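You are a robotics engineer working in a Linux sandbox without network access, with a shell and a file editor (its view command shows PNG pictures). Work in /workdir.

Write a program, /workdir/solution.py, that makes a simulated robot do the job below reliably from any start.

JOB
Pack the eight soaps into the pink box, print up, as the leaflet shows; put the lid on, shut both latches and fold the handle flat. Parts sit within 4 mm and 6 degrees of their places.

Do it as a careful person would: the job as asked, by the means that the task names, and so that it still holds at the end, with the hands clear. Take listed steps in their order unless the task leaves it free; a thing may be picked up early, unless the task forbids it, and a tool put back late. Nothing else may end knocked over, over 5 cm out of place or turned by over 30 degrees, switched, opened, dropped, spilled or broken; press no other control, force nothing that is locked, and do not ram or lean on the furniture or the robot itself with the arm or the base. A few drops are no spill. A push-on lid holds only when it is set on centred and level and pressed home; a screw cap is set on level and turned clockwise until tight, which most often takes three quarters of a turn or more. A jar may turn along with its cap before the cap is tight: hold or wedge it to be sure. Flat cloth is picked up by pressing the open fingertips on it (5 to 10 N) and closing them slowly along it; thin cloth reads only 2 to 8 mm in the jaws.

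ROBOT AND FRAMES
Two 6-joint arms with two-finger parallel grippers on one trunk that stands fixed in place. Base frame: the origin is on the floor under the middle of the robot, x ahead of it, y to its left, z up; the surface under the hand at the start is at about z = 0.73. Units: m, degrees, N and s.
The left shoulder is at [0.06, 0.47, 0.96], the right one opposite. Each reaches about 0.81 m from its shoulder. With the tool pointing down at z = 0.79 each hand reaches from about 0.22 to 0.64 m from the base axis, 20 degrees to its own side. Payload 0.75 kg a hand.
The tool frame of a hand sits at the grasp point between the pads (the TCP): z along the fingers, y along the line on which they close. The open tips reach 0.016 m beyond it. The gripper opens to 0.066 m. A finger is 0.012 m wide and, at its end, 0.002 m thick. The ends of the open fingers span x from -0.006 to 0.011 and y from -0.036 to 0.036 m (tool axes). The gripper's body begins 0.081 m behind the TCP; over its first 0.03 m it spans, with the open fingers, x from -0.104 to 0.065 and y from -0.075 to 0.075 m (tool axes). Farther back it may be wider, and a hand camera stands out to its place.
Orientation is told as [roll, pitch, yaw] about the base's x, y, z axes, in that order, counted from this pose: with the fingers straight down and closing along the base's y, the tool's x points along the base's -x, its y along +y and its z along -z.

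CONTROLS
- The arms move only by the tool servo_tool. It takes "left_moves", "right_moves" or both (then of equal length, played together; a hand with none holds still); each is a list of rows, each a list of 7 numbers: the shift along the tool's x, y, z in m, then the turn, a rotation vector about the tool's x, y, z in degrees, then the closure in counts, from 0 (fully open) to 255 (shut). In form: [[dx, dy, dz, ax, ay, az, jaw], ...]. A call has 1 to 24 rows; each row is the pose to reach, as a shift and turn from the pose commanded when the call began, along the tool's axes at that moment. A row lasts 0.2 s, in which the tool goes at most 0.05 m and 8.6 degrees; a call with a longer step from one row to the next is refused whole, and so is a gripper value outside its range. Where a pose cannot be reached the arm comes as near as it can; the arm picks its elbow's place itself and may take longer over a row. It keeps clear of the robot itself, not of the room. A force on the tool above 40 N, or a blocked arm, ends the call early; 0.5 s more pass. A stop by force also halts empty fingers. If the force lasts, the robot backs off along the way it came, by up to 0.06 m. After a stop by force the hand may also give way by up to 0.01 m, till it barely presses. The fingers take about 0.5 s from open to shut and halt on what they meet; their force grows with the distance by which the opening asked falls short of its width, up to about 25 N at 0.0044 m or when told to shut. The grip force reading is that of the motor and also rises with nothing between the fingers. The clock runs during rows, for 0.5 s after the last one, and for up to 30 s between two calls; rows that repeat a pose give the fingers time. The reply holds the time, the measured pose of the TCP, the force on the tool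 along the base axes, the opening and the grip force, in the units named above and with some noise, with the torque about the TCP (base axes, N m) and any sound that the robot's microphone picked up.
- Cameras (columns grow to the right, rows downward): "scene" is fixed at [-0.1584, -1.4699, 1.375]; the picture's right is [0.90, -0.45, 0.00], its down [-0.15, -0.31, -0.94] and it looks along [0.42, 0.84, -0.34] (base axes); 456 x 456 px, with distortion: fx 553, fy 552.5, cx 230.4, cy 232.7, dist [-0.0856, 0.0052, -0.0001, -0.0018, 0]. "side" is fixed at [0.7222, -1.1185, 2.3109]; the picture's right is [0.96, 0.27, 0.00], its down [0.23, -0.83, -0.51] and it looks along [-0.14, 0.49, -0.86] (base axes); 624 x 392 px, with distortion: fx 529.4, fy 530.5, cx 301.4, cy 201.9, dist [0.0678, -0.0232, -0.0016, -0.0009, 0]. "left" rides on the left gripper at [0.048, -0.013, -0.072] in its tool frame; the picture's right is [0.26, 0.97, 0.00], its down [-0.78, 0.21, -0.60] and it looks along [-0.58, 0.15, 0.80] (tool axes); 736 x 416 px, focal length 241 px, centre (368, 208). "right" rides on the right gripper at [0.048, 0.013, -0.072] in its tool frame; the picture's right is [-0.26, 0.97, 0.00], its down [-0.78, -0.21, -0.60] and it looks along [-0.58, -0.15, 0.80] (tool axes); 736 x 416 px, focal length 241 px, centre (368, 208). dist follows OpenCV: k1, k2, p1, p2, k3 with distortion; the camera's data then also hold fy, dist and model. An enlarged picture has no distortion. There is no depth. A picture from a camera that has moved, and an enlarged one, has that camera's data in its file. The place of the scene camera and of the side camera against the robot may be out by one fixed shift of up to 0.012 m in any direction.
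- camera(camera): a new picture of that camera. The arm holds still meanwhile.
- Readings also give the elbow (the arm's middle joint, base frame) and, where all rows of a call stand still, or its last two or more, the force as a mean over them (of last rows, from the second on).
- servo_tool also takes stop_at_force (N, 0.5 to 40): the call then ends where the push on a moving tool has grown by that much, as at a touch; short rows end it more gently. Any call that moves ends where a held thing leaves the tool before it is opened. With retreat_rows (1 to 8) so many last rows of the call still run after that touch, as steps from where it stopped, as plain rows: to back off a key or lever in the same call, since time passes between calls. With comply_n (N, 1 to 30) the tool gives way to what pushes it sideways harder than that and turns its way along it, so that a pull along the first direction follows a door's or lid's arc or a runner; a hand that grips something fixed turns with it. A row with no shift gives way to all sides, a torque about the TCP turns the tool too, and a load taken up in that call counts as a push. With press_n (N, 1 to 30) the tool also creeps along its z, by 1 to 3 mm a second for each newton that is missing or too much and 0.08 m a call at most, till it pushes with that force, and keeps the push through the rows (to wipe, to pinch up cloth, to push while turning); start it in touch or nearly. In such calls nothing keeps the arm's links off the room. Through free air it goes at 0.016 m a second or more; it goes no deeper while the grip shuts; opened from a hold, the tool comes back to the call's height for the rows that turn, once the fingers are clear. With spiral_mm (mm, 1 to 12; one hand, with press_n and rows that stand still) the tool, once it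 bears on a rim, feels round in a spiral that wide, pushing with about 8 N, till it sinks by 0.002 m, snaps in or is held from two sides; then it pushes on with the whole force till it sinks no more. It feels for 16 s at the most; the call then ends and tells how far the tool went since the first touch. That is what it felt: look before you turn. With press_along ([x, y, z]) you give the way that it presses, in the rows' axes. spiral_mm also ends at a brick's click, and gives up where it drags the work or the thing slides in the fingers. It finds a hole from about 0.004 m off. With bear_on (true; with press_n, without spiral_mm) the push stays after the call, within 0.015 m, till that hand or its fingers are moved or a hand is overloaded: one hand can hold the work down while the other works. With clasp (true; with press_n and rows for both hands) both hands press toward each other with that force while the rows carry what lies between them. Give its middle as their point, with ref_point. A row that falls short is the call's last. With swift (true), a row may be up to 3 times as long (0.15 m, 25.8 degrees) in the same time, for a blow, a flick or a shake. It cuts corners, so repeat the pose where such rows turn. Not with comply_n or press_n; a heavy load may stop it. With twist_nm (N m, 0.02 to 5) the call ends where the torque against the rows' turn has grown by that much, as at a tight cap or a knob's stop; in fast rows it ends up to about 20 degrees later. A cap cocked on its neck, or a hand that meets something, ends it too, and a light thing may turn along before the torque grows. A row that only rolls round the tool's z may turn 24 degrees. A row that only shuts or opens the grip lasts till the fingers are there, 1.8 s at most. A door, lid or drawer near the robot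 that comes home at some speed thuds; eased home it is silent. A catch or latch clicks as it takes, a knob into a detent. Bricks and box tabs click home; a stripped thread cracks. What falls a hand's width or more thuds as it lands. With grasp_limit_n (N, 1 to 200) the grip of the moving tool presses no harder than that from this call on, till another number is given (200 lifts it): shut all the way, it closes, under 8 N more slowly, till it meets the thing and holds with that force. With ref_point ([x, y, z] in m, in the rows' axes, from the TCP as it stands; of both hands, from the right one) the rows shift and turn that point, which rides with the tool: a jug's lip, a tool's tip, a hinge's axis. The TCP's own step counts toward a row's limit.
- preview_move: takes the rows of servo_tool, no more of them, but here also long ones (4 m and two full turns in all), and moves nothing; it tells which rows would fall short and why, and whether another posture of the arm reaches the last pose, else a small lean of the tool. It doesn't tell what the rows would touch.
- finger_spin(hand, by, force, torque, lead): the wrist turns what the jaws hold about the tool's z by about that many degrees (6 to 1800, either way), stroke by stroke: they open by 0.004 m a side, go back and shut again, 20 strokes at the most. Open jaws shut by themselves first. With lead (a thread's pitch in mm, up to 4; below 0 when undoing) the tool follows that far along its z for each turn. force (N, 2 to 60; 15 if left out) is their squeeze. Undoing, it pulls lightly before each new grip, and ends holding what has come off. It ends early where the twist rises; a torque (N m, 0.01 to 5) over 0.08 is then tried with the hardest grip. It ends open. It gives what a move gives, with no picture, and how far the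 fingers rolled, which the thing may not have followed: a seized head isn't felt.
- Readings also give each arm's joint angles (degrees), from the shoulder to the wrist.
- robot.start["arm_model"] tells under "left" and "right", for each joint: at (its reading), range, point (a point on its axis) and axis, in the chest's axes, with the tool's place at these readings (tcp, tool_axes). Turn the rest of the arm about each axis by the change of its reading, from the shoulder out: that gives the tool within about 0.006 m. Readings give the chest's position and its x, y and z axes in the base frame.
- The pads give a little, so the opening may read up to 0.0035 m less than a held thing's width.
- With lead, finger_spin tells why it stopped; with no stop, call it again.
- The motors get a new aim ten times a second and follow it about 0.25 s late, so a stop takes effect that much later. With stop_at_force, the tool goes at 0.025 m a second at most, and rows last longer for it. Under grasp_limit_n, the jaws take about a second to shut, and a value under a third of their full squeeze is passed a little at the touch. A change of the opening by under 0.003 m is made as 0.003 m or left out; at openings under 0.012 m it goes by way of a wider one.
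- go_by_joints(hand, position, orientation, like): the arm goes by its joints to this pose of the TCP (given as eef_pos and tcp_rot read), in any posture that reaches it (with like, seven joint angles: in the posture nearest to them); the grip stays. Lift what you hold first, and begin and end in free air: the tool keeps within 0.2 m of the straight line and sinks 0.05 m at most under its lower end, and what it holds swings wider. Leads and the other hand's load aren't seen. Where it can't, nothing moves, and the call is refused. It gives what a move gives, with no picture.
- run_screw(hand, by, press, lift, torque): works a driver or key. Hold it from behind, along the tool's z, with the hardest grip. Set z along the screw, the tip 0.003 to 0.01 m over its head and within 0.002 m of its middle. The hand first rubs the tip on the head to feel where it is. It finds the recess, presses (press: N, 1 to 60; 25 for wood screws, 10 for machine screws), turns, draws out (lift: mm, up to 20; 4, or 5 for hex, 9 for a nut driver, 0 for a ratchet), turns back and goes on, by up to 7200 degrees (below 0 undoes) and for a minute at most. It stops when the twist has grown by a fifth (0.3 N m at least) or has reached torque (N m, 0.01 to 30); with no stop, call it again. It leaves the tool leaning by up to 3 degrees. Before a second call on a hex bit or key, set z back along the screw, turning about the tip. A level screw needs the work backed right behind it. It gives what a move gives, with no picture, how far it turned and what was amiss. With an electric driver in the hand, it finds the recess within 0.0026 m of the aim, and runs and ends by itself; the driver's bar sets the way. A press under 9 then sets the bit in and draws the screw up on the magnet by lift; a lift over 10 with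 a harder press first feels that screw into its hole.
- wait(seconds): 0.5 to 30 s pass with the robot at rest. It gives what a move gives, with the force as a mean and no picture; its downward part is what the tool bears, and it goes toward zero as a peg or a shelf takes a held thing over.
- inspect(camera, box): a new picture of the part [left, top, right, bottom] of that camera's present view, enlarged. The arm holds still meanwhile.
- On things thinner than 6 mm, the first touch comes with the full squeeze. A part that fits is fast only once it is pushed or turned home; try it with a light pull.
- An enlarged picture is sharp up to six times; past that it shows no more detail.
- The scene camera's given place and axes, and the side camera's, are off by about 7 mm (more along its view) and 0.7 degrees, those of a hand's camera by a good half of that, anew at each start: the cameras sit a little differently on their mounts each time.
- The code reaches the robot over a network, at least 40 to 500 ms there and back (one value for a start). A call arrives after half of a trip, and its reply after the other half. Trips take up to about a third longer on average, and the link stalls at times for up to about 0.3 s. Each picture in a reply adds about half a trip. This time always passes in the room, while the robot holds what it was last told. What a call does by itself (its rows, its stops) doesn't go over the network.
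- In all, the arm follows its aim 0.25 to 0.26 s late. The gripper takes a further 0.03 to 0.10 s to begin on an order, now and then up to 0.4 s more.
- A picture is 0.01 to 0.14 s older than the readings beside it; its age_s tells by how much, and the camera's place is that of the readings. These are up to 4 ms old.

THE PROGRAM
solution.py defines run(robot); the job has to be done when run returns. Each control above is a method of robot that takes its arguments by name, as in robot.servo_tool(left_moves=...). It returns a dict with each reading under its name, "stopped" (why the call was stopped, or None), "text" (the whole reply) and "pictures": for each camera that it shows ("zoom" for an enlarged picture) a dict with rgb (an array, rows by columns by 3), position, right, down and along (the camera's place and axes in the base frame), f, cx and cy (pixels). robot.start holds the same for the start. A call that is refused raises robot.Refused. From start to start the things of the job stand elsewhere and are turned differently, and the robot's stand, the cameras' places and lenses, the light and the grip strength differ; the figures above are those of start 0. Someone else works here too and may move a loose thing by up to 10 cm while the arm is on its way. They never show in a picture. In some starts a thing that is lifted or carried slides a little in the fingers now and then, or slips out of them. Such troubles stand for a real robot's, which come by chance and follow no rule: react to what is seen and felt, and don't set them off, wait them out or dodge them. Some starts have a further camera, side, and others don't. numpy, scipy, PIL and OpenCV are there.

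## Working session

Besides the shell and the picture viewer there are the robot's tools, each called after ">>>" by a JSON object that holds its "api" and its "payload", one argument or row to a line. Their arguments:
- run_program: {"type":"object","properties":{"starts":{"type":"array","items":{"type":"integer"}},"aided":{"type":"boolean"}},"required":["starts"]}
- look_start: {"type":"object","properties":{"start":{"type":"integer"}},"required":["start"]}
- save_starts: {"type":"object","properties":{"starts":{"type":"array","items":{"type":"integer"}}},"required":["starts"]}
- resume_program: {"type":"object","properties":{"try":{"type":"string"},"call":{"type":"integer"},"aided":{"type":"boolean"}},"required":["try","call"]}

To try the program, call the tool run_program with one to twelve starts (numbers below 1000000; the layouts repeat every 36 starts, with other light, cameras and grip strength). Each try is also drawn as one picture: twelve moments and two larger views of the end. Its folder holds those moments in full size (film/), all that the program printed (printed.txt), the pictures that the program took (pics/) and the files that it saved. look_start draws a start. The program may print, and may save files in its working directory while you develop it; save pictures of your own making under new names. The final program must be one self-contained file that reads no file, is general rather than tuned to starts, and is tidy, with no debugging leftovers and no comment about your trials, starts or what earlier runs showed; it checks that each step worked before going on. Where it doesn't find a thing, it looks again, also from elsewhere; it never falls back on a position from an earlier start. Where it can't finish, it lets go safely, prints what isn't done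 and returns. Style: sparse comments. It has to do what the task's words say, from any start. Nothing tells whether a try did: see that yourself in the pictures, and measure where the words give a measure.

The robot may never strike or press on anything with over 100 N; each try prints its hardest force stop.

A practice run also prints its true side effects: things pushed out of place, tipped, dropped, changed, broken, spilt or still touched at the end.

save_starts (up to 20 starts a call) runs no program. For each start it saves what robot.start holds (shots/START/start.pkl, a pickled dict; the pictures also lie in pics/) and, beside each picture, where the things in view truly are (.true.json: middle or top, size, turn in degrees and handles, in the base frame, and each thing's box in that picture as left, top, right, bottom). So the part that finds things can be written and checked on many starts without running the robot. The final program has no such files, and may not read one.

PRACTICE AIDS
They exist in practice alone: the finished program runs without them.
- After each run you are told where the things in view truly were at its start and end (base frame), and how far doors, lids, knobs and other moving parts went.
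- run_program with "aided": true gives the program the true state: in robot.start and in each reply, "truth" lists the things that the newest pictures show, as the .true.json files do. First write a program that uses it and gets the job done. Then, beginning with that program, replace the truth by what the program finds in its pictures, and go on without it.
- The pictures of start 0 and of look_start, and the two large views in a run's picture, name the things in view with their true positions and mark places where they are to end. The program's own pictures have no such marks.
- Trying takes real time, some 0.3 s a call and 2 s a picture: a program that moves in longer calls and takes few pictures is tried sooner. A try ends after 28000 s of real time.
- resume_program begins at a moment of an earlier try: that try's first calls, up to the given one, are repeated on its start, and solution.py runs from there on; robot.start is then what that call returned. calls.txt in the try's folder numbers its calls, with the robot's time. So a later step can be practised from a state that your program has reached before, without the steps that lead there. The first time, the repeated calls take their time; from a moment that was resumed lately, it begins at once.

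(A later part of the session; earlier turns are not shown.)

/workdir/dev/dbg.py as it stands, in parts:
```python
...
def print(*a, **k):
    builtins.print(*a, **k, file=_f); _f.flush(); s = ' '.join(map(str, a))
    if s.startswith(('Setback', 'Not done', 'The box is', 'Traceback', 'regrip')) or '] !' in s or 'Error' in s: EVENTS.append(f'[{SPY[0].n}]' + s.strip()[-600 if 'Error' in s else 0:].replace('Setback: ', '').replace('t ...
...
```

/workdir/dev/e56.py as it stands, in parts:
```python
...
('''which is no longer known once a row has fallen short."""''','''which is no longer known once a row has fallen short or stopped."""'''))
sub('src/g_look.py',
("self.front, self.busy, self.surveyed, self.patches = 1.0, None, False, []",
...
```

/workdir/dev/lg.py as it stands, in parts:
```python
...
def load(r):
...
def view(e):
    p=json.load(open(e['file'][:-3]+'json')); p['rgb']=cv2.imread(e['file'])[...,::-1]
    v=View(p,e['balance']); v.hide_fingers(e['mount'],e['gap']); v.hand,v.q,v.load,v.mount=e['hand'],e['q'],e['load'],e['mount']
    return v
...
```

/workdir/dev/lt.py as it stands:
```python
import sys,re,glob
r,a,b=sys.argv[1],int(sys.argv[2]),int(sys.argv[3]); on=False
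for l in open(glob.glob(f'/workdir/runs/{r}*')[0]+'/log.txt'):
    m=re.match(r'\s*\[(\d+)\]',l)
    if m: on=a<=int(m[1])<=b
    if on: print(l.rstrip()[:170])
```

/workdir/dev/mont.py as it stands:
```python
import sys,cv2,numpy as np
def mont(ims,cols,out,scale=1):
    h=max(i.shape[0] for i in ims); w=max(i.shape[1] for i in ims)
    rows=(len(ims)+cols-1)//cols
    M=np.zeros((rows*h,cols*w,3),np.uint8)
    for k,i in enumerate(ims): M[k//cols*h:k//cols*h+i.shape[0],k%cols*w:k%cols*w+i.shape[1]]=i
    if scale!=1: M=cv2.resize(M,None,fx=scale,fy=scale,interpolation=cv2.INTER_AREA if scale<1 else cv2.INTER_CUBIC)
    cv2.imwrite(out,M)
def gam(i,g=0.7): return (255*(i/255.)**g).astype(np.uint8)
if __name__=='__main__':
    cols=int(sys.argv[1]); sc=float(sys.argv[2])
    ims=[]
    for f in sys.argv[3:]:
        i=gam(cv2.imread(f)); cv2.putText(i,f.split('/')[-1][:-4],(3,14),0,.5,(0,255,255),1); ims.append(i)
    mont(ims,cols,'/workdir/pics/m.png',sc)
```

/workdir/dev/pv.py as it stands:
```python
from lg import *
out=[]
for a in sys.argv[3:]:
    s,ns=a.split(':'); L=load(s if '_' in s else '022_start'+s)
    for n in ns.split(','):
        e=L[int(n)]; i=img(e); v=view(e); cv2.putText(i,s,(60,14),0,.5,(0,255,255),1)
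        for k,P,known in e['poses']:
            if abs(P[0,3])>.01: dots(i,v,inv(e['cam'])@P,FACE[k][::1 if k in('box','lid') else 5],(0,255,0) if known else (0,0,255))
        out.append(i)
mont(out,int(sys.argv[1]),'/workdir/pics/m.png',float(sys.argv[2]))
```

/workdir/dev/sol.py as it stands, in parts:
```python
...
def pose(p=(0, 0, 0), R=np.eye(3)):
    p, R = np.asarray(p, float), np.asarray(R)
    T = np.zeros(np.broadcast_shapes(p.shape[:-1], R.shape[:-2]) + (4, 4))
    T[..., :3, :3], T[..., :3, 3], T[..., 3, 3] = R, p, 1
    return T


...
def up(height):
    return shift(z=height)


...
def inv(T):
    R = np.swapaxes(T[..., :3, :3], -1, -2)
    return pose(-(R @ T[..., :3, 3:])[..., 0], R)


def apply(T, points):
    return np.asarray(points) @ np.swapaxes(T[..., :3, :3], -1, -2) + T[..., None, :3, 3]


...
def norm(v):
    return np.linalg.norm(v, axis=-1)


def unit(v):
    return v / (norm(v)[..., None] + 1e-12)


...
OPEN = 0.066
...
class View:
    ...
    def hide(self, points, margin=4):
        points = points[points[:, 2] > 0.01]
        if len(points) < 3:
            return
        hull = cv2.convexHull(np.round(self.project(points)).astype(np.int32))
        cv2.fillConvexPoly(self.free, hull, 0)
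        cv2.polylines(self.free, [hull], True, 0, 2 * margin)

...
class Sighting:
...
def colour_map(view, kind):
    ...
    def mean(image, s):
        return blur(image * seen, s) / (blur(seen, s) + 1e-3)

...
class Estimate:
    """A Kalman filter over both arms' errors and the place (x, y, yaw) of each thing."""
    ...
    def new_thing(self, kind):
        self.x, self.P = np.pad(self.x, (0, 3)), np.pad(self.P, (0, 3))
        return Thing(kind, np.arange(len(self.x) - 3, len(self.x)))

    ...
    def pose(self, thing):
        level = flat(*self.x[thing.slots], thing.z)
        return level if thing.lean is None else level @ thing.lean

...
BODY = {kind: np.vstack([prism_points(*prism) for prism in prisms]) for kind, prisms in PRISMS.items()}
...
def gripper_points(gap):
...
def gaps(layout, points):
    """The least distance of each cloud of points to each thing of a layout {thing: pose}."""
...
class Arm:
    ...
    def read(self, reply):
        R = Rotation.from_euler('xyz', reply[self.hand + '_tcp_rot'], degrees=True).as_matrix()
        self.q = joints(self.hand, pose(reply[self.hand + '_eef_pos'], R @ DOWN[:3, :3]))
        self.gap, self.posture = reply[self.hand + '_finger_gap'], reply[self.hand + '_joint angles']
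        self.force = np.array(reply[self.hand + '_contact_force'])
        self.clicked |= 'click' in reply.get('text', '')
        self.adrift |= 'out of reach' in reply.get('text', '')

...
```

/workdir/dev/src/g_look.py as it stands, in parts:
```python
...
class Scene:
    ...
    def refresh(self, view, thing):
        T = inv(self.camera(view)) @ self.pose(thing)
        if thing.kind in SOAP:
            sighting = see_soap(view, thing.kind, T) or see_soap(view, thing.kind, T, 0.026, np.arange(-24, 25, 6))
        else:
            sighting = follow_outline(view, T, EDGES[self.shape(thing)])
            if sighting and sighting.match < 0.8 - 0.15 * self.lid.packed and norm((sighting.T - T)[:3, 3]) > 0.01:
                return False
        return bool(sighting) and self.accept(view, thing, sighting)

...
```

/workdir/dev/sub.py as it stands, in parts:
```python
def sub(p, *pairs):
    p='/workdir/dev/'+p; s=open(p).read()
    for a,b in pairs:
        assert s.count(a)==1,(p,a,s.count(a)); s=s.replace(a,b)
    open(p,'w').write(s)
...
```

>>> {"api": "run_program", "payload": {
  "starts": [269,218,225,111,305,341,290,291,292,298,302,310],
  "aided": true
}}

```text
start 269: the program ran to its end; ended at 1030 s after 633 calls; force stops 0; side effects: none; picture: runs/037_start269/film.png
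truly, at the start (base frame, m): storage box middle [0.435, -0.258, 0.805], turned 8.0 degrees; soap pack middle [0.235, 0.229, 0.747], turned -96.0 degrees; soap pack middle [0.436, 0.047, 0.747], turned -85.0 degrees; soap pack middle [0.56, -0.071, 0.745], turned 10.0 degrees; soap pack middle [0.245, 0.04, 0.752], turned -95.0 degrees; soap pack middle [0.515, 0.23, 0.752], turned 63.0 degrees; soap pack middle [0.33, 0.065, 0.747], turned -91.0 degrees; soap pack middle [0.534, 0.047, 0.747], turned -111.0 degrees; soap pack middle [0.381, 0.238, 0.745], turned 0.0 degrees; soap box lid middle [0.439, -0.608, 0.741], turned -143.0 degrees; pink box left latch middle [0.281, -0.281, 0.841], turned to 168.0 degrees (shut 0.0, open 168.0)
truly, at the end (base frame, m): storage box middle [0.434, -0.263, 0.805], turned -83.0 degrees; soap pack middle [0.444, -0.334, 0.785], turned -173.0 degrees; soap pack middle [0.424, -0.193, 0.785], turned 7.0 degrees; soap pack middle [0.435, -0.264, 0.755], turned 8.0 degrees; soap pack middle [0.434, -0.264, 0.799], turned 8.0 degrees; soap pack middle [0.445, -0.333, 0.75], turned -173.0 degrees; soap pack middle [0.424, -0.193, 0.75], turned 7.0 degrees; soap pack middle [0.425, -0.193, 0.818], turned -172.0 degrees; soap box lid middle [0.432, -0.263, 0.88], turned 97.0 degrees; pink box right latch middle [0.455, -0.425, 0.87], turned to 0.0 degrees (shut 0.0, open 168.0); soap lid carry handle middle [0.457, -0.26, 0.887], turned to -0.0 degrees (shut 0.0, open 90.0)
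truly, parts that move: pink box left latch turns from 0 (shut) to 168 (open) degrees: 168 at the start, -0 to 168 on the way, 0 at the end; soap lid carry handle turns from 0 (shut) to 90 (open) degrees: 90 at the start, -0 to 92 on the way, -0 at the end; pink box right latch turns from 0 (shut) to 168 (open) degrees: 168 at the start, -0 to 168 on the way, 0 at the end
[134]regrip [ 0.    15.     0.015] 0.00575051760643272; [160]red soap lies elsewhere; [548][548] ! heard: click; [585][585] ! heard: click; [633]The box is packed and shut. wall 1036

start 218: the program ran to its end; ended at 1113 s after 642 calls; force stops 0; side effects: none; picture: runs/037_start218/film.png
truly, at the start (base frame, m): storage box middle [0.499, -0.145, 0.805], turned -91.0 degrees; soap pack middle [0.331, 0.215, 0.747], turned -85.0 degrees; soap pack middle [0.342, 0.06, 0.747], turned 88.0 degrees; soap pack middle [0.634, 0.251, 0.745], turned -95.0 degrees; soap pack middle [0.336, -0.162, 0.752], turned 99.0 degrees; soap pack middle [0.535, 0.267, 0.752], turned -90.0 degrees; soap pack middle [0.458, 0.117, 0.747], turned -74.0 degrees; soap pack middle [0.597, 0.101, 0.747], turned -60.0 degrees; soap pack middle [0.448, 0.318, 0.745], turned 82.0 degrees; soap box lid middle [0.504, -0.517, 0.741], turned 29.0 degrees; pink box left latch middle [0.502, 0.01, 0.841], turned to 168.0 degrees (shut 0.0, open 168.0); pink box right latch middle [0.497, -0.301, 0.841], turned to 168.0 degrees (shut 0.0, open 168.0)
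truly, at the end (base frame, m): storage box middle [0.4, -0.238, 0.805], turned -81.0 degrees; soap pack middle [0.411, -0.308, 0.785], turned 10.0 degrees; soap pack middle [0.411, -0.309, 0.75], turned 9.0 degrees; soap pack middle [0.39, -0.169, 0.818], turned 9.0 degrees; soap pack middle [0.4, -0.238, 0.755], turned 9.0 degrees; soap pack middle [0.4, -0.239, 0.799], turned 10.0 degrees; soap pack middle [0.39, -0.168, 0.75], turned -172.0 degrees; soap pack middle [0.388, -0.168, 0.785], turned -171.0 degrees; soap pack middle [0.411, -0.308, 0.818], turned -171.0 degrees; soap box lid middle [0.399, -0.237, 0.88], turned -81.0 degrees; pink box right latch middle [0.426, -0.399, 0.87], turned to 0.0 degrees (shut 0.0, open 168.0); soap lid carry handle middle [0.374, -0.242, 0.887], turned to -0.0 degrees (shut 0.0, open 90.0)
truly, parts that move: pink box left latch turns from 0 (shut) to 168 (open) degrees: 168 at the start, -0 to 168 on the way, 0 at the end; pink box right latch turns from 0 (shut) to 168 (open) degrees: 168 at the start, -0 to 168 on the way, 0 at the end; soap lid carry handle turns from 0 (shut) to 90 (open) degrees: 90 at the start, -0 to 92 on the way, -0 at the end
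[83]red soap lies elsewhere; [125]regrip [ 0.    15.     0.015] 0.006810801627627344; [299][299] ! heard: thud; [299][299] ! stopped in row 7 (right hand): held thing left tool; commanded pose is now measured one; [299]right arm was stopped; [559][559] ! heard: click; [595][595] ! heard: click; [642]The box is packed and shut. wall 1009

start 225: the program ran to its end; ended at 1100 s after 713 calls; force stops 0; side effects: none; picture: runs/037_start225/film.png
truly, at the start (base frame, m): storage box middle [0.572, -0.27, 0.805], turned -179.0 degrees; soap pack middle [0.301, 0.121, 0.747], turned -84.0 degrees; soap pack middle [0.464, -0.001, 0.747], turned -87.0 degrees; soap pack middle [0.486, 0.145, 0.745], turned 92.0 degrees; soap pack middle [0.316, -0.146, 0.752], turned 38.0 degrees; soap pack middle [0.52, 0.291, 0.752], turned 5.0 degrees; soap pack middle [0.386, 0.005, 0.747], turned -88.0 degrees; soap pack middle [0.578, -0.018, 0.747], turned -123.0 degrees; soap pack middle [0.399, 0.228, 0.745], turned 97.0 degrees; soap box lid middle [0.488, -0.667, 0.741], turned -51.0 degrees; pink box right latch middle [0.416, -0.271, 0.841], turned to 168.0 degrees (shut 0.0, open 168.0)
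truly, at the end (base frame, m): storage box middle [0.484, -0.274, 0.805], turned -83.0 degrees; soap pack middle [0.475, -0.204, 0.785], turned 8.0 degrees; soap pack middle [0.493, -0.344, 0.75], turned -174.0 degrees; soap pack middle [0.475, -0.205, 0.818], turned 8.0 degrees; soap pack middle [0.483, -0.275, 0.799], turned 8.0 degrees; soap pack middle [0.484, -0.274, 0.755], turned 8.0 degrees; soap pack middle [0.494, -0.343, 0.785], turned 7.0 degrees; soap pack middle [0.493, -0.343, 0.818], turned -172.0 degrees; soap box lid middle [0.485, -0.275, 0.88], turned -83.0 degrees; pink box right latch middle [0.505, -0.436, 0.87], turned to 0.0 degrees (shut 0.0, open 168.0); soap lid carry handle middle [0.461, -0.279, 0.887], turned to -0.0 degrees (shut 0.0, open 90.0)
truly, parts that move: pink box right latch turns from 0 (shut) to 168 (open) degrees: 168 at the start, -0 to 168 on the way, 0 at the end; soap lid carry handle turns from 0 (shut) to 90 (open) degrees: 90 at the start, -0 to 90 on the way, -0 at the end; pink box left latch turns from 0 (shut) to 168 (open) degrees: 167.9 at the start, -0 to 167.9 on the way, 0 at the end
[108]regrip [ 0.   15.    0.02] 0.008089101274721705; [138]red soap lies elsewhere; [180][180] ! stopped in row 8 (left hand): held thing left tool; commanded pose is now measured one; [180]left arm was stopped; [335]box has been moved; [338]box lies elsewhere; [338]regrip [-6.  0.  0.] 0.0046505006768848; [599][599] ! heard: click; [631]a latch has not shut; [664][664] ! heard: click; [713]The box is packed and shut. wall 1045

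start 111: the program ran to its end; ended at 1020 s after 616 calls; force stops 0; side effects: none; picture: runs/037_start111/film.png
truly, at the start (base frame, m): storage box middle [0.426, -0.316, 0.805], turned 0.0 degrees; soap pack middle [0.297, 0.18, 0.747], turned -107.0 degrees; soap pack middle [0.573, -0.158, 0.747], turned 172.0 degrees; soap pack middle [0.576, 0.201, 0.745], turned -102.0 degrees; soap pack middle [0.276, -0.054, 0.752], turned 108.0 degrees; soap pack middle [0.473, 0.17, 0.752], turned -96.0 degrees; soap pack middle [0.421, -0.021, 0.747], turned 70.0 degrees; soap pack middle [0.535, 0.004, 0.747], turned -104.0 degrees; soap pack middle [0.385, 0.168, 0.745], turned -90.0 degrees; soap box lid middle [0.395, -0.603, 0.741], turned 82.0 degrees; pink box left latch middle [0.27, -0.317, 0.841], turned to 168.0 degrees (shut 0.0, open 168.0)
truly, at the end (base frame, m): storage box middle [0.485, -0.27, 0.805], turned -82.0 degrees; soap pack middle [0.475, -0.199, 0.75], turned -171.0 degrees; soap pack middle [0.495, -0.34, 0.818], turned 8.0 degrees; soap pack middle [0.485, -0.271, 0.755], turned 9.0 degrees; soap pack middle [0.484, -0.271, 0.799], turned 9.0 degrees; soap pack middle [0.475, -0.201, 0.785], turned 8.0 degrees; soap pack middle [0.495, -0.341, 0.75], turned 8.0 degrees; soap pack middle [0.475, -0.201, 0.818], turned 8.0 degrees; soap box lid middle [0.485, -0.27, 0.88], turned -82.0 degrees; pink box right latch middle [0.508, -0.432, 0.87], turned to 0.0 degrees (shut 0.0, open 168.0); soap lid carry handle middle [0.46, -0.274, 0.887], turned to -0.0 degrees (shut 0.0, open 90.0)
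truly, parts that move: pink box left latch turns from 0 (shut) to 168 (open) degrees: 168 at the start, 0 to 168 on the way, 0 at the end; soap lid carry handle turns from 0 (shut) to 90 (open) degrees: 90 at the start, -0 to 92 on the way, -0 at the end; pink box right latch turns from 0 (shut) to 168 (open) degrees: 167.7 at the start, -0 to 168 on the way, 0 at the end
[128]regrip [ 0.    15.     0.015] 0.004393005215383355; [349][349] ! heard: thud; [349][349] ! stopped in row 7 (left hand): held thing left tool; commanded pose is now measured one; [349]left arm was stopped; [415][415] ! stopped in row 7 (left hand): held thing left tool; commanded pose is now measured one; [415]left arm was stopped; [542][542] ! heard: click; [575][575] ! heard: click; [616]The box is packed and shut. wall 945

start 305: the program ran to its end; ended at 1091 s after 666 calls; force stops 0; side effects: none; picture: runs/037_start305/film.png
truly, at the start (base frame, m): storage box middle [0.435, -0.258, 0.805], turned 8.0 degrees; soap pack middle [0.235, 0.229, 0.747], turned -96.0 degrees; soap pack middle [0.436, 0.047, 0.747], turned -85.0 degrees; soap pack middle [0.56, -0.071, 0.745], turned 10.0 degrees; soap pack middle [0.245, 0.04, 0.752], turned -95.0 degrees; soap pack middle [0.515, 0.23, 0.752], turned 63.0 degrees; soap pack middle [0.33, 0.065, 0.747], turned -91.0 degrees; soap pack middle [0.534, 0.047, 0.747], turned -111.0 degrees; soap pack middle [0.381, 0.238, 0.745], turned 0.0 degrees; soap box lid middle [0.439, -0.608, 0.741], turned -143.0 degrees; pink box left latch middle [0.281, -0.281, 0.841], turned to 168.0 degrees (shut 0.0, open 168.0)
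truly, at the end (base frame, m): storage box middle [0.443, -0.275, 0.805], turned -82.0 degrees; soap pack middle [0.453, -0.344, 0.785], turned -172.0 degrees; soap pack middle [0.433, -0.206, 0.785], turned 8.0 degrees; soap pack middle [0.443, -0.275, 0.755], turned 9.0 degrees; soap pack middle [0.443, -0.275, 0.799], turned -171.0 degrees; soap pack middle [0.453, -0.346, 0.75], turned -172.0 degrees; soap pack middle [0.432, -0.205, 0.75], turned 8.0 degrees; soap pack middle [0.433, -0.206, 0.818], turned 8.0 degrees; soap box lid middle [0.442, -0.276, 0.88], turned 99.0 degrees; pink box right latch middle [0.467, -0.437, 0.87], turned to 0.0 degrees (shut 0.0, open 168.0); soap lid carry handle middle [0.467, -0.272, 0.887], turned to -0.0 degrees (shut 0.0, open 90.0)
truly, parts that move: pink box left latch turns from 0 (shut) to 168 (open) degrees: 168 at the start, -0 to 168 on the way, 0 at the end; soap lid carry handle turns from 0 (shut) to 90 (open) degrees: 90 at the start, -0 to 92 on the way, -0 at the end; pink box right latch turns from 0 (shut) to 168 (open) degrees: 168 at the start, 0 to 168 on the way, 0 at the end
[143]regrip [ 0.    15.     0.015] 0.006730713619488321; [540][540] ! heard: click; [582]a latch has not shut; [622][622] ! heard: click; [666]The box is packed and shut. wall 1040

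start 341: the program ran to its end; ended at 1170 s after 680 calls; force stops 1, the hardest at 40 N; side effects: none; picture: runs/037_start341/film.png
truly, at the start (base frame, m): storage box middle [0.435, -0.258, 0.805], turned 8.0 degrees; soap pack middle [0.235, 0.229, 0.747], turned -96.0 degrees; soap pack middle [0.436, 0.046, 0.747], turned -85.0 degrees; soap pack middle [0.56, -0.071, 0.745], turned 10.0 degrees; soap pack middle [0.245, 0.04, 0.752], turned -95.0 degrees; soap pack middle [0.515, 0.23, 0.752], turned 63.0 degrees; soap pack middle [0.33, 0.065, 0.747], turned -91.0 degrees; soap pack middle [0.534, 0.047, 0.747], turned -111.0 degrees; soap pack middle [0.381, 0.238, 0.745], turned 0.0 degrees; soap box lid middle [0.439, -0.608, 0.741], turned -143.0 degrees; pink box left latch middle [0.281, -0.281, 0.841], turned to 168.0 degrees (shut 0.0, open 168.0)
truly, at the end (base frame, m): storage box middle [0.426, -0.266, 0.805], turned -83.0 degrees; soap pack middle [0.434, -0.337, 0.785], turned -173.0 degrees; soap pack middle [0.417, -0.198, 0.785], turned -174.0 degrees; soap pack middle [0.418, -0.198, 0.818], turned 7.0 degrees; soap pack middle [0.426, -0.268, 0.755], turned 7.0 degrees; soap pack middle [0.426, -0.267, 0.799], turned -173.0 degrees; soap pack middle [0.435, -0.337, 0.75], turned -173.0 degrees; soap pack middle [0.416, -0.198, 0.75], turned 5.0 degrees; soap pack middle [0.435, -0.336, 0.818], turned 7.0 degrees; soap box lid middle [0.425, -0.265, 0.88], turned 97.0 degrees; pink box right latch middle [0.446, -0.428, 0.87], turned to 0.0 degrees (shut 0.0, open 168.0); soap lid carry handle middle [0.449, -0.262, 0.887], turned to -0.0 degrees (shut 0.0, open 90.0)
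truly, parts that move: pink box left latch turns from 0 (shut) to 168 (open) degrees: 168 at the start, -0 to 168 on the way, 0 at the end; soap lid carry handle turns from 0 (shut) to 90 (open) degrees: 90 at the start, -0 to 90 on the way, -0 at the end; pink box right latch turns from 0 (shut) to 168 (open) degrees: 168 at the start, -0 to 168 on the way, 0 at the end
[243]regrip [ 0.    15.     0.015] 0.004645475156820261; [378][378] ! stopped in row 2 (left hand): force on tool passed its limit at 40 N (readings are from after stop); commanded pose is now measured one; [378]left arm was stopped; [610][610] ! heard: click; [644][644] ! heard: click; [680]The box is packed and shut. wall 1151

start 290: the program ran to its end; ended at 1431 s after 704 calls; force stops 0; side effects: none; picture: runs/037_start290/film.png
truly, at the start (base frame, m): storage box middle [0.499, -0.146, 0.805], turned -91.0 degrees; soap pack middle [0.331, 0.215, 0.747], turned -85.0 degrees; soap pack middle [0.343, 0.06, 0.747], turned 88.0 degrees; soap pack middle [0.634, 0.251, 0.745], turned -95.0 degrees; soap pack middle [0.336, -0.162, 0.752], turned 99.0 degrees; soap pack middle [0.535, 0.267, 0.752], turned -90.0 degrees; soap pack middle [0.458, 0.117, 0.747], turned -74.0 degrees; soap pack middle [0.597, 0.101, 0.747], turned -60.0 degrees; soap pack middle [0.448, 0.318, 0.745], turned 82.0 degrees; soap box lid middle [0.504, -0.517, 0.741], turned 29.0 degrees; pink box right latch middle [0.497, -0.301, 0.841], turned to 168.0 degrees (shut 0.0, open 168.0); pink box left latch middle [0.502, 0.01, 0.841], turned to 168.0 degrees (shut 0.0, open 168.0); soap lid carry handle middle [0.504, -0.517, 0.773], turned to 90.0 degrees (shut 0.0, open 90.0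)
truly, at the end (base frame, m): storage box middle [0.399, -0.243, 0.805], turned -83.0 degrees; soap pack middle [0.408, -0.312, 0.785], turned 7.0 degrees; soap pack middle [0.408, -0.314, 0.75], turned 7.0 degrees; soap pack middle [0.392, -0.174, 0.818], turned 8.0 degrees; soap pack middle [0.398, -0.244, 0.755], turned 7.0 degrees; soap pack middle [0.399, -0.244, 0.799], turned 7.0 degrees; soap pack middle [0.39, -0.173, 0.75], turned 6.0 degrees; soap pack middle [0.392, -0.173, 0.785], turned -174.0 degrees; soap pack middle [0.408, -0.313, 0.818], turned 8.0 degrees; soap box lid middle [0.4, -0.244, 0.88], turned -83.0 degrees; pink box right latch middle [0.42, -0.405, 0.87], turned to 0.0 degrees (shut 0.0, open 168.0); soap lid carry handle middle [0.375, -0.248, 0.887], turned to -0.0 degrees (shut 0.0, open 90.0)
truly, parts that move: pink box right latch turns from 0 (shut) to 168 (open) degrees: 168 at the start, -0 to 168 on the way, 0 at the end; pink box left latch turns from 0 (shut) to 168 (open) degrees: 168 at the start, -0 to 168 on the way, 0 at the end; soap lid carry handle turns from 0 (shut) to 90 (open) degrees: 90 at the start, -0 to 92 on the way, -0 at the end
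[107]regrip [ 0.    15.     0.015] 0.007555315462132645; [393][393] ! heard: thud; [393][393] ! stopped in row 7 (right hand): held thing left tool; commanded pose is now measured one; [393]right arm was stopped; [610][610] ! heard: click; [652][652] ! heard: click; [704]The box is packed and shut. wall 1203

start 291: the program ran to its end; ended at 1060 s after 593 calls; force stops 0; side effects: none; picture: runs/037_start291/film.png
truly, at the start (base frame, m): storage box middle [0.426, -0.316, 0.805], turned 0.0 degrees; soap pack middle [0.297, 0.18, 0.747], turned -107.0 degrees; soap pack middle [0.573, -0.158, 0.747], turned 172.0 degrees; soap pack middle [0.576, 0.201, 0.745], turned -102.0 degrees; soap pack middle [0.276, -0.054, 0.752], turned 108.0 degrees; soap pack middle [0.473, 0.17, 0.752], turned -96.0 degrees; soap pack middle [0.421, -0.021, 0.747], turned 70.0 degrees; soap pack middle [0.535, 0.004, 0.747], turned -104.0 degrees; soap pack middle [0.385, 0.168, 0.745], turned -90.0 degrees; soap box lid middle [0.395, -0.603, 0.741], turned 82.0 degrees; pink box left latch middle [0.27, -0.317, 0.841], turned to 168.0 degrees (shut 0.0, open 168.0); soap lid carry handle middle [0.395, -0.603, 0.773], turned to 90.0 degrees (shut 0.0, open 90.0)
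truly, at the end (base frame, m): storage box middle [0.436, -0.247, 0.805], turned -83.0 degrees; soap pack middle [0.444, -0.316, 0.785], turned -173.0 degrees; soap pack middle [0.426, -0.175, 0.75], turned -174.0 degrees; soap pack middle [0.445, -0.317, 0.818], turned 7.0 degrees; soap pack middle [0.435, -0.247, 0.755], turned 8.0 degrees; soap pack middle [0.436, -0.247, 0.799], turned 7.0 degrees; soap pack middle [0.428, -0.176, 0.785], turned 7.0 degrees; soap pack middle [0.444, -0.317, 0.75], turned 7.0 degrees; soap pack middle [0.427, -0.177, 0.818], turned -173.0 degrees; soap box lid middle [0.435, -0.247, 0.88], turned 97.0 degrees; pink box right latch middle [0.456, -0.409, 0.87], turned to 0.0 degrees (shut 0.0, open 168.0); soap lid carry handle middle [0.46, -0.244, 0.887], turned to -0.0 degrees (shut 0.0, open 90.0)
truly, parts that move: pink box left latch turns from 0 (shut) to 168 (open) degrees: 168 at the start, -0 to 168 on the way, 0 at the end; soap lid carry handle turns from 0 (shut) to 90 (open) degrees: 90 at the start, -0 to 92 on the way, -0 at the end; pink box right latch turns from 0 (shut) to 168 (open) degrees: 167.9 at the start, 0 to 168 on the way, 0 at the end
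[108]box lies elsewhere; [144]regrip [ 0.    15.     0.015] 0.0042376218185397885; [511][511] ! heard: click; [557][557] ! heard: click; [593]The box is packed and shut. wall 974

start 292: the program ran to its end; ended at 957 s after 540 calls; force stops 0; side effects: none; picture: runs/037_start292/film.png
truly, at the start (base frame, m): storage box middle [0.468, -0.27, 0.805], turned 104.0 degrees; soap pack middle [0.291, 0.196, 0.747], turned -96.0 degrees; soap pack middle [0.477, -0.015, 0.747], turned -96.0 degrees; soap pack middle [0.586, 0.16, 0.745], turned -129.0 degrees; soap pack middle [0.302, 0.013, 0.752], turned 83.0 degrees; soap pack middle [0.482, 0.163, 0.752], turned -90.0 degrees; soap pack middle [0.386, 0.005, 0.747], turned -88.0 degrees; soap pack middle [0.581, 0.008, 0.747], turned -103.0 degrees; soap pack middle [0.378, 0.165, 0.745], turned -95.0 degrees; soap box lid middle [0.467, -0.631, 0.741], turned -176.0 degrees; pink box right latch middle [0.43, -0.119, 0.841], turned to 168.0 degrees (shut 0.0, open 168.0); pink box left latch middle [0.506, -0.421, 0.841], turned to 168.0 degrees (shut 0.0, open 168.0)
truly, at the end (base frame, m): storage box middle [0.468, -0.271, 0.805], turned 104.0 degrees; soap pack middle [0.451, -0.203, 0.785], turned -166.0 degrees; soap pack middle [0.486, -0.339, 0.75], turned -166.0 degrees; soap pack middle [0.485, -0.339, 0.818], turned -166.0 degrees; soap pack middle [0.468, -0.272, 0.755], turned 15.0 degrees; soap pack middle [0.468, -0.271, 0.799], turned 15.0 degrees; soap pack middle [0.452, -0.204, 0.75], turned -166.0 degrees; soap pack middle [0.485, -0.34, 0.785], turned -166.0 degrees; soap pack middle [0.452, -0.203, 0.818], turned 14.0 degrees; soap box lid middle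 [0.468, -0.27, 0.88], turned 104.0 degrees; pink box left latch middle [0.508, -0.429, 0.87], turned to 0.0 degrees (shut 0.0, open 168.0); soap lid carry handle middle [0.492, -0.264, 0.887], turned to -0.0 degrees (shut 0.0, open 90.0)
truly, parts that move: pink box right latch turns from 0 (shut) to 168 (open) degrees: 168 at the start, -0 to 168 on the way, 0 at the end; pink box left latch turns from 0 (shut) to 168 (open) degrees: 168 at the start, -0 to 168 on the way, 0 at the end; soap lid carry handle turns from 0 (shut) to 90 (open) degrees: 90 at the start, -0 to 92 on the way, -0 at the end
[57]regrip [ 0.    15.     0.015] 0.0054247098804377225; [92][92] ! heard: thud; [92][92] ! stopped in row 13 (left hand): held thing left tool; commanded pose is now measured one; [92]left arm was stopped; [462][462] ! heard: click; [495][495] ! heard: click; [540]The box is packed and shut. wall 899

start 298: the program ran to its end; ended at 1095 s after 655 calls; force stops 0; side effects: none; picture: runs/037_start298/film.png
truly, at the start (base frame, m): storage box middle [0.629, -0.281, 0.805], turned 156.0 degrees; soap pack middle [0.326, 0.3, 0.747], turned 68.0 degrees; soap pack middle [0.361, -0.26, 0.747], turned -118.0 degrees; soap pack middle [0.629, 0.251, 0.745], turned -111.0 degrees; soap pack middle [0.357, -0.076, 0.752], turned -8.0 degrees; soap pack middle [0.523, 0.21, 0.752], turned 85.0 degrees; soap pack middle [0.473, 0.066, 0.747], turned -77.0 degrees; soap pack middle [0.599, 0.022, 0.747], turned -40.0 degrees; soap pack middle [0.431, 0.26, 0.745], turned -102.0 degrees; soap box lid middle [0.531, -0.622, 0.741], turned -163.0 degrees; pink box right latch middle [0.487, -0.218, 0.841], turned to 168.0 degrees (shut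 0.0, open 168.0)
truly, at the end (base frame, m): storage box middle [0.419, -0.306, 0.805], turned 97.0 degrees; soap pack middle [0.428, -0.378, 0.75], turned -172.0 degrees; soap pack middle [0.412, -0.237, 0.75], turned 7.0 degrees; soap pack middle [0.429, -0.376, 0.818], turned 7.0 degrees; soap pack middle [0.419, -0.306, 0.799], turned -173.0 degrees; soap pack middle [0.419, -0.307, 0.755], turned -173.0 degrees; soap pack middle [0.41, -0.237, 0.785], turned -173.0 degrees; soap pack middle [0.427, -0.377, 0.785], turned 7.0 degrees; soap pack middle [0.412, -0.236, 0.818], turned 7.0 degrees; soap box lid middle [0.418, -0.307, 0.88], turned 97.0 degrees; pink box left latch middle [0.438, -0.468, 0.87], turned to 0.0 degrees (shut 0.0, open 168.0); soap lid carry handle middle [0.443, -0.304, 0.887], turned to -0.0 degrees (shut 0.0, open 90.0)
truly, parts that move: pink box right latch turns from 0 (shut) to 168 (open) degrees: 168 at the start, 0 to 168 on the way, 0 at the end; soap lid carry handle turns from 0 (shut) to 90 (open) degrees: 90 at the start, -0 to 92 on the way, -0 at the end; pink box left latch turns from 0 (shut) to 168 (open) degrees: 168 at the start, 0 to 168 on the way, 0 at the end
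[95]regrip [ 0.   15.    0.02] 0.0071168982695308525; [159]regrip [-14.    21.     0.03] 0.001325098469213526; [241]a finger landed on red soap; [577][577] ! heard: click; [614][614] ! heard: click; [655]The box is packed and shut. wall 1022

start 302: the program ran to its end; ended at 1042 s after 619 calls; force stops 0; side effects: none; picture: runs/037_start302/film.png
truly, at the start (base frame, m): storage box middle [0.411, -0.313, 0.805], turned 177.0 degrees; soap pack middle [0.232, 0.173, 0.747], turned -94.0 degrees; soap pack middle [0.426, 0.032, 0.747], turned -81.0 degrees; soap pack middle [0.531, 0.154, 0.745], turned -87.0 degrees; soap pack middle [0.23, 0.017, 0.752], turned -80.0 degrees; soap pack middle [0.434, 0.193, 0.752], turned 89.0 degrees; soap pack middle [0.442, -0.114, 0.747], turned -119.0 degrees; soap pack middle [0.548, -0.041, 0.747], turned 92.0 degrees; soap pack middle [0.327, 0.141, 0.745], turned -92.0 degrees; soap box lid middle [0.49, -0.62, 0.741], turned 149.0 degrees; pink box right latch middle [0.255, -0.306, 0.841], turned to 168.0 degrees (shut 0.0, open 168.0)
truly, at the end (base frame, m): storage box middle [0.41, -0.284, 0.805], turned 98.0 degrees; soap pack middle [0.42, -0.354, 0.785], turned 7.0 degrees; soap pack middle [0.401, -0.215, 0.785], turned -172.0 degrees; soap pack middle [0.42, -0.355, 0.818], turned -173.0 degrees; soap pack middle [0.41, -0.285, 0.755], turned -171.0 degrees; soap pack middle [0.411, -0.285, 0.799], turned 8.0 degrees; soap pack middle [0.419, -0.353, 0.75], turned 8.0 degrees; soap pack middle [0.402, -0.216, 0.818], turned 8.0 degrees; soap box lid middle [0.41, -0.285, 0.88], turned -82.0 degrees; pink box left latch middle [0.433, -0.446, 0.87], turned to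 0.0 degrees (shut 0.0, open 168.0); soap lid carry handle middle [0.386, -0.289, 0.887], turned to -0.0 degrees (shut 0.0, open 90.0)
truly, parts that move: pink box right latch turns from 0 (shut) to 168 (open) degrees: 168 at the start, -0 to 168 on the way, 0 at the end; soap lid carry handle turns from 0 (shut) to 90 (open) degrees: 90 at the start, -0 to 92 on the way, -0 at the end; pink box left latch turns from 0 (shut) to 168 (open) degrees: 168 at the start, 0 to 168 on the way, 0 at the end
[110]regrip [ 0.   15.    0.02] 0.006506448857437258; [151]regrip [-14.    21.     0.03] 0.0023981279379230447; [177][177] ! right hand out of reach, approached as far as arm can: row 1 (row 1: arm would meet robot's body; short by 0.011 m and 1.0 degrees); [177]a finger landed on green soap; [184][184] ! right hand out of reach, approached as far as arm can: row 1 (row 1: arm would meet robot's body; short by 0.006 m and 1.0 degrees); [287][287] ! stopped in row 8 (right hand): held thing left tool; commanded pose is now measured one; [287]right arm was stopped; [544][544] ! heard: click; [581][581] ! heard: click; [619]The box is packed and shut. wall 984

start 310: the program ran to its end; ended at 1403 s after 747 calls; force stops 0; side effects: none; picture: runs/037_start310/film.png
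truly, at the start (base frame, m): storage box middle [0.468, -0.323, 0.805], turned 0.0 degrees; soap pack middle [0.334, 0.277, 0.747], turned 95.0 degrees; soap pack middle [0.311, 0.13, 0.747], turned 46.0 degrees; soap pack middle [0.576, 0.231, 0.745], turned -174.0 degrees; soap pack middle [0.354, -0.006, 0.752], turned -14.0 degrees; soap pack middle [0.466, 0.185, 0.752], turned -91.0 degrees; soap pack middle [0.343, -0.146, 0.747], turned -149.0 degrees; soap pack middle [0.564, 0.108, 0.747], turned -91.0 degrees; soap pack middle [0.579, -0.109, 0.745], turned 8.0 degrees; soap box lid middle [0.452, -0.622, 0.741], turned 7.0 degrees; pink box left latch middle [0.312, -0.324, 0.841], turned to 168.0 degrees (shut 0.0, open 168.0)
truly, at the end (base frame, m): storage box middle [0.436, -0.276, 0.805], turned 94.0 degrees; soap pack middle [0.432, -0.206, 0.785], turned -176.0 degrees; soap pack middle [0.441, -0.349, 0.75], turned -176.0 degrees; soap pack middle [0.432, -0.206, 0.818], turned 4.0 degrees; soap pack middle [0.436, -0.276, 0.799], turned -176.0 degrees; soap pack middle [0.436, -0.275, 0.755], turned -176.0 degrees; soap pack middle [0.432, -0.204, 0.75], turned 3.0 degrees; soap pack middle [0.441, -0.345, 0.785], turned -176.0 degrees; soap pack middle [0.442, -0.345, 0.818], turned 4.0 degrees; soap box lid middle [0.436, -0.276, 0.88], turned -86.0 degrees; pink box left latch middle [0.447, -0.438, 0.87], turned to 0.0 degrees (shut 0.0, open 168.0); soap lid carry handle middle [0.411, -0.278, 0.887], turned to -0.0 degrees (shut 0.0, open 90.0)
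truly, parts that move: pink box left latch turns from 0 (shut) to 168 (open) degrees: 168 at the start, -0 to 168 on the way, 0 at the end; soap lid carry handle turns from 0 (shut) to 90 (open) degrees: 90 at the start, -0 to 91.5 on the way, -0 at the end; pink box right latch turns from 0 (shut) to 168 (open) degrees: 168 at the start, -0 to 168 on the way, 0 at the end
[173]regrip [ 0.   15.    0.02] 0.0070263609623751055; [330]red soap lies elsewhere; [666][666] ! heard: click; [703][703] ! heard: click; [747]The box is packed and shut. wall 1311
```

```bash
cd /workdir/dev; python t73.py 037 | cut -c1-200; python lt.py 037_start341 366 392;  python lt.py 037_start225 322 362; grep -h "^station" ../runs/037*/log.txt | sort | uniq -c
```

```text
037_start111 box [ 48.5 -27. ] 0.9/1 0.9/0 1.0/1 1.4/0 1.4/1 1.4/1 1.3/0 0.3/0 [614, 614, 614, 614, 614, 614, 614, 614]
037_start218 box [ 40.  -23.8] 1.0/0 1.2/1 0.0/0 0.5/1 1.0/0 1.0/1 0.2/0 1.6/0 [640, 640, 640, 640, 640, 640, 640, 640]
037_start225 box [ 48.4 -27.4] 3.4/0 0.8/1 0.0/1 0.8/1 2.1/0 1.4/1 1.5/1 1.5/1 [711, 711, 711, 711, 711, 711, 711, 711]
037_start269 box [ 43.4 -26.3] 1.5/0 2.4/0 1.4/1 1.5/0 1.5/0 1.0/1 0.6/1 1.2/1 [631, 631, 631, 631, 631, 631, 631, 485]
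037_start290 box [ 39.9 -24.3] 0.8/0 0.8/1 1.4/0 1.6/0 1.8/1 1.0/0 0.6/1 2.2/1 [702, 702, 702, 702, 702, 702, 702, 702]
037_start291 box [ 43.6 -24.7] 2.1/1 0.9/0 1.0/1 1.0/0 1.7/0 0.0/0 0.6/0 0.6/0 [591, 591, 591, 591, 591, 591, 591, 591]
037_start292 box [ 46.8 -27.1] 2.3/0 1.3/0 1.0/1 1.0/0 0.5/0 0.0/1 1.5/0 0.9/0 [538, 538, 538, 538, 538, 538, 538, 538]
037_start298 box [ 41.9 -30.6] 2.3/0 1.6/1 1.0/0 1.6/0 1.0/0 0.0/0 1.7/0 1.4/0 [653, 653, 653, 653, 653, 653, 653, 653]
037_start302 box [ 41.  -28.4] 1.2/0 1.7/0 1.0/1 1.7/0 0.6/1 1.4/0 3.0/0 0.7/1 [617, 617, 617, 617, 617, 617, 617, 617]
037_start305 box [ 44.3 -27.5] 1.3/0 0.9/0 0.0/1 1.4/0 1.4/0 0.0/1 1.3/0 0.3/0 [664, 664, 664, 664, 664, 664, 664, 664]
037_start310 box [ 43.6 -27.6] 1.6/1 2.2/0 1.0/0 1.4/0 1.9/0 0.0/0 1.3/0 2.1/0 [745, 745, 745, 745, 745, 745, 745, 745]
037_start341 box [ 42.6 -26.6] 2.9/2 0.8/0 2.0/0 2.5/1 1.0/0 1.0/0 2.6/0 0.6/0 [678, 678, 678, 678, 678, 678, 678, 678]
0 mean [-0.4 -0.1 -0.5 -0.2] std [1.3 1.2 0.  0.7] max 3.4
1 mean [ 0.2 -0.1 -0.5 -0.2] std [0.9 1.  0.  0.6] max 2.4
2 mean [ 0.  -0.4  0.   0.6] std [0.5 0.9 0.  0.5] max 2.0
3 mean [-0.1 -1.  -0.5  0.1] std [0.6 0.7 0.  0.5] max 2.5
4 mean [ 0.1  0.4 -0.5 -0.1] std [0.9 0.9 0.  0.5] max 2.1
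5 mean [-0.1 -0.2  0.   0.5] std [0.5 0.7 0.  0.5] max 1.4
6 mean [ 0.3 -1.1  0.   0.3] std [0.8 0.8 0.  0.4] max 3.0
7 mean [0.3 0.7 0.  0.2] std [0.8 0.7 0.  0.6] max 2.2
   [367] r sees b0.93 r0.88 r0.89 g0.85
PACKED 3 [-0.8 -1.3] -0.3 true (array([-0.5, -1.4, -0.5]), np.float64(0.0))
-- checkpoint 367 cpu 103 wall 694
move red drag left [0.239 0.233] [0.284 0.033] -94.0
   [370] l sees r0.97
pressing [0.5 0.6 2.1] [ 0.2  2.1 28.6] [-51.  56. 108.  -4.  52. -15.] [-0.2 -2.   0.7  0.2 -1.3  0.1]
dragging [  9.7 -32.5   2. ] [-3.1  9.4 24.1]
dragging [ 16.1 -68.    2.1] [-3.1  9.4 22. ]
dragging [  24.9 -100.7    2.1] [-3.2  8.4 22.8]
dragging [  34.3 -132.8    2. ] [-3.2 10.7 22.9]
   [378] ! stopped in row 2 (left hand): the force on the tool passed its limit at 40 N (the readings are from after the stop); the commanded pose is now the measured one
Setback: the left arm was stopped
move red carry left [0.273 0.1  ] [0.27 0.04] 180.0
   [382] l sees r0.95
gap 0.0578 0.0
   [328] r sees   tip in red [  1.5   0.1 -15.7] [-0.   0.2 -0.2]
settled [ 0.3 -0.7  2.8] [-2.6 -0.7 -1.2]
   [330] r sees r0.88
   [333] r sees b0.89 r0.85 r0.84 g0.84
PACKED 4 [ 0.1 -2. ] -0.8 true (array([ 0.2, -1.6, -0.5]), np.float64(-1.0))
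-- checkpoint 333 cpu 79 wall 549
move green carry right [ 0.314 -0.144] [ 0.29 -0.12] -60.0
   [335] r sees b0.81 g0.94
station True False
Setback: the box has been moved
move box slide right [ 0.491 -0.315] [ 0.46 -0.3 ] -82.0
   [338] r sees b0.94 r0.95 g0.81
Setback: the box lies elsewhere
regrip [-6.  0.  0.] 0.0046505006768848
gap 0.0583 0.1
   [345] r sees   tip in red [ -0.2  -0.2 -13.9] [-5.7  0.5  0.2]
placing [0. 0.] 0.0059
   [353] r sees   tip in red [ -0.3  -0.2 -13.8] [-5.5  0.7  0.2]
settled [-0.   0.6  2.1] [-1.  -0.2 -1.5]
   [355] r sees r0.89
   [358] r sees b0.89 r0.85 r0.84 g0.83
PACKED 4 [0.7 1.1] -0.2 true (array([ 0.5,  1.4, -0.5]), np.float64(-1.0))
-- checkpoint 358 cpu 86 wall 583
move green carry right [ 0.314 -0.144] [ 0.29 -0.12] -60.0
   [360] r sees g0.94
station False False
   [362] r sees g0.94
gap 0.0597 0.0
    176 station False False
     10 station False True
      8 station True False
```

```bash
cd /workdir/dev; python - <<'E'
from lg import *
L=load('037_start225'); print([(s[0],round(s[3],2),round(s[4],2)) for s in L[335]['seen']])
for d in sorted(glob.glob('/workdir/runs/037*')):
    t=open(d+'/log.txt').read().split('\n')
    print(d[-3:],[t[i-1].split()[0] for i,l in enumerate(t) if l.startswith('station False True')],end='; ')
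E
python pv.py 2 0.9 037_start225:335,338; python lt.py 037_start291 100 112; python lt.py 037_start302 168 190
```

```text
[(0, np.float64(0.81), np.float64(0.2)), (6, np.float32(0.94), np.float32(0.56))]
111 []; 218 []; 225 []; 269 ['[69]', '[74]']; 290 []; 291 []; 292 []; 298 []; 302 []; 305 ['[76]', '[81]']; 310 ['[291]', '[296]', '[444]', '[450]']; 341 ['[168]', '[172]'];    [100] r sees   tip in red [ -0.    0.2 -15.7] [  0.  -14.8   0.2]
   [103] r sees   tip in red [  0.1   0.1 -15.8] [ -0.1 -15.    0.1]
move box slide right [ 0.335 -0.313] [ 0.44 -0.24] -82.0
   [108] r sees b1.00 l0.94 r0.85
Setback: the box lies elsewhere
move box slide right [ 0.393 -0.302] [ 0.44 -0.24] -82.0
   [110] r sees b1.00 l1.00
   [169] r sees g0.90
   [177] ! right hand out of reach, approached as far as the arm can: row 1 (row 1: the arm would meet the robot's body; short by 0.011 m and 1.0 degrees)
Setback: a finger landed on the green soap
   [182] r sees g0.91
   [184] ! right hand out of reach, approached as far as the arm can: row 1 (row 1: the arm would meet the robot's body; short by 0.006 m and 1.0 degrees)
gap 0.0596 0.0
```

View /workdir/pics/m.png

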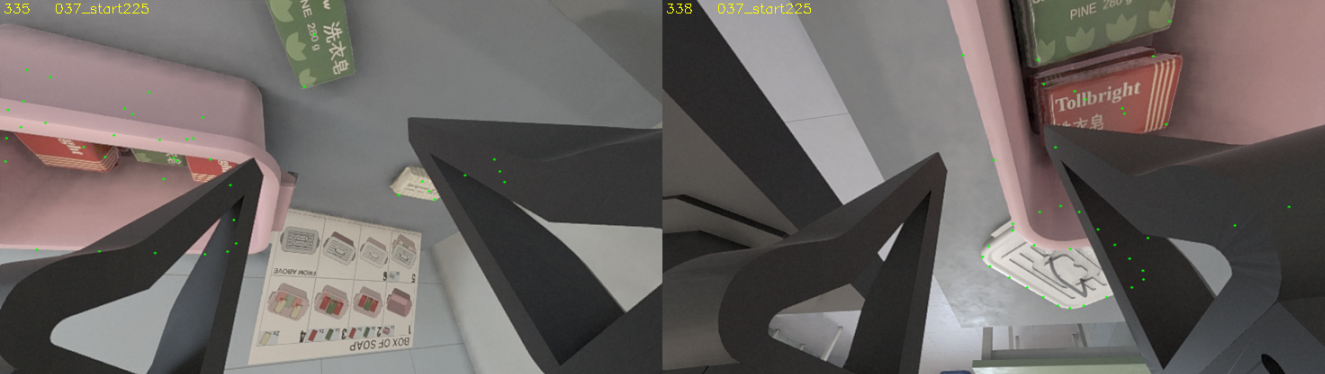

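```bash
cd /workdir/dev; python - <<'E'
from sub import *
sub('src/g_look.py',("""            if sighting and sighting.match < 0.8 - 0.15 * self.lid.packed and norm((sighting.T - T)[:3, 3]) > 0.01:
                return False
""","""            moved = sighting and norm((sighting.T - T)[:3, 3]) > 0.01
            if moved and sighting.match + sighting.seen / 2 < (0.88 if self.lid.packed else 1.03):
                return False
"""))
E
cat > t83.py <<'E'
from lg import *
res=[]
for d in sorted(glob.glob('/workdir/runs/037*')):
    t=open(d+'/log.txt').read().split('\n'); L=load(os.path.basename(d))
    ns=[int(t[i-1].split()[0][1:-1]) for i,l in enumerate(t) if l.startswith('station False False')]
    for n in ns:
        e=L[n]; B=e['poses'][0][1]; tool=e['cam']@inv(e['mount']); E=Estimate()
        g=gaps({E.new_thing('box'):B},apply(up(-0.14)@tool,gripper_points(OPEN)))[0]
        if g>0.035: continue
        away=unit((B-tool)[:3,3]*[1,1,0]); row=[g*1000]
        for s in (0.025,0.05,0.08):
            v=view(e); v.hide(apply(inv(e['cam'])@pose(away*s)@B,BODY['box']),20)
            row.append(cv2.erode(colour_map(v,'box')*v.free,np.ones((25,25))).max()>0.5)
        res.append(row+[e['hand']=='left'])
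res=np.array(res,float); print(len(res))
for h in (0,1): print(h,(res[:,4]==h).sum(),res[res[:,4]==h].mean(0))
E
python t83.py
```

```text
54
0 41 [24.7887  0.0976  0.2683  0.3659  0.    ]
1 13 [24.8921  0.0769  0.1538  0.1538  1.    ]
```

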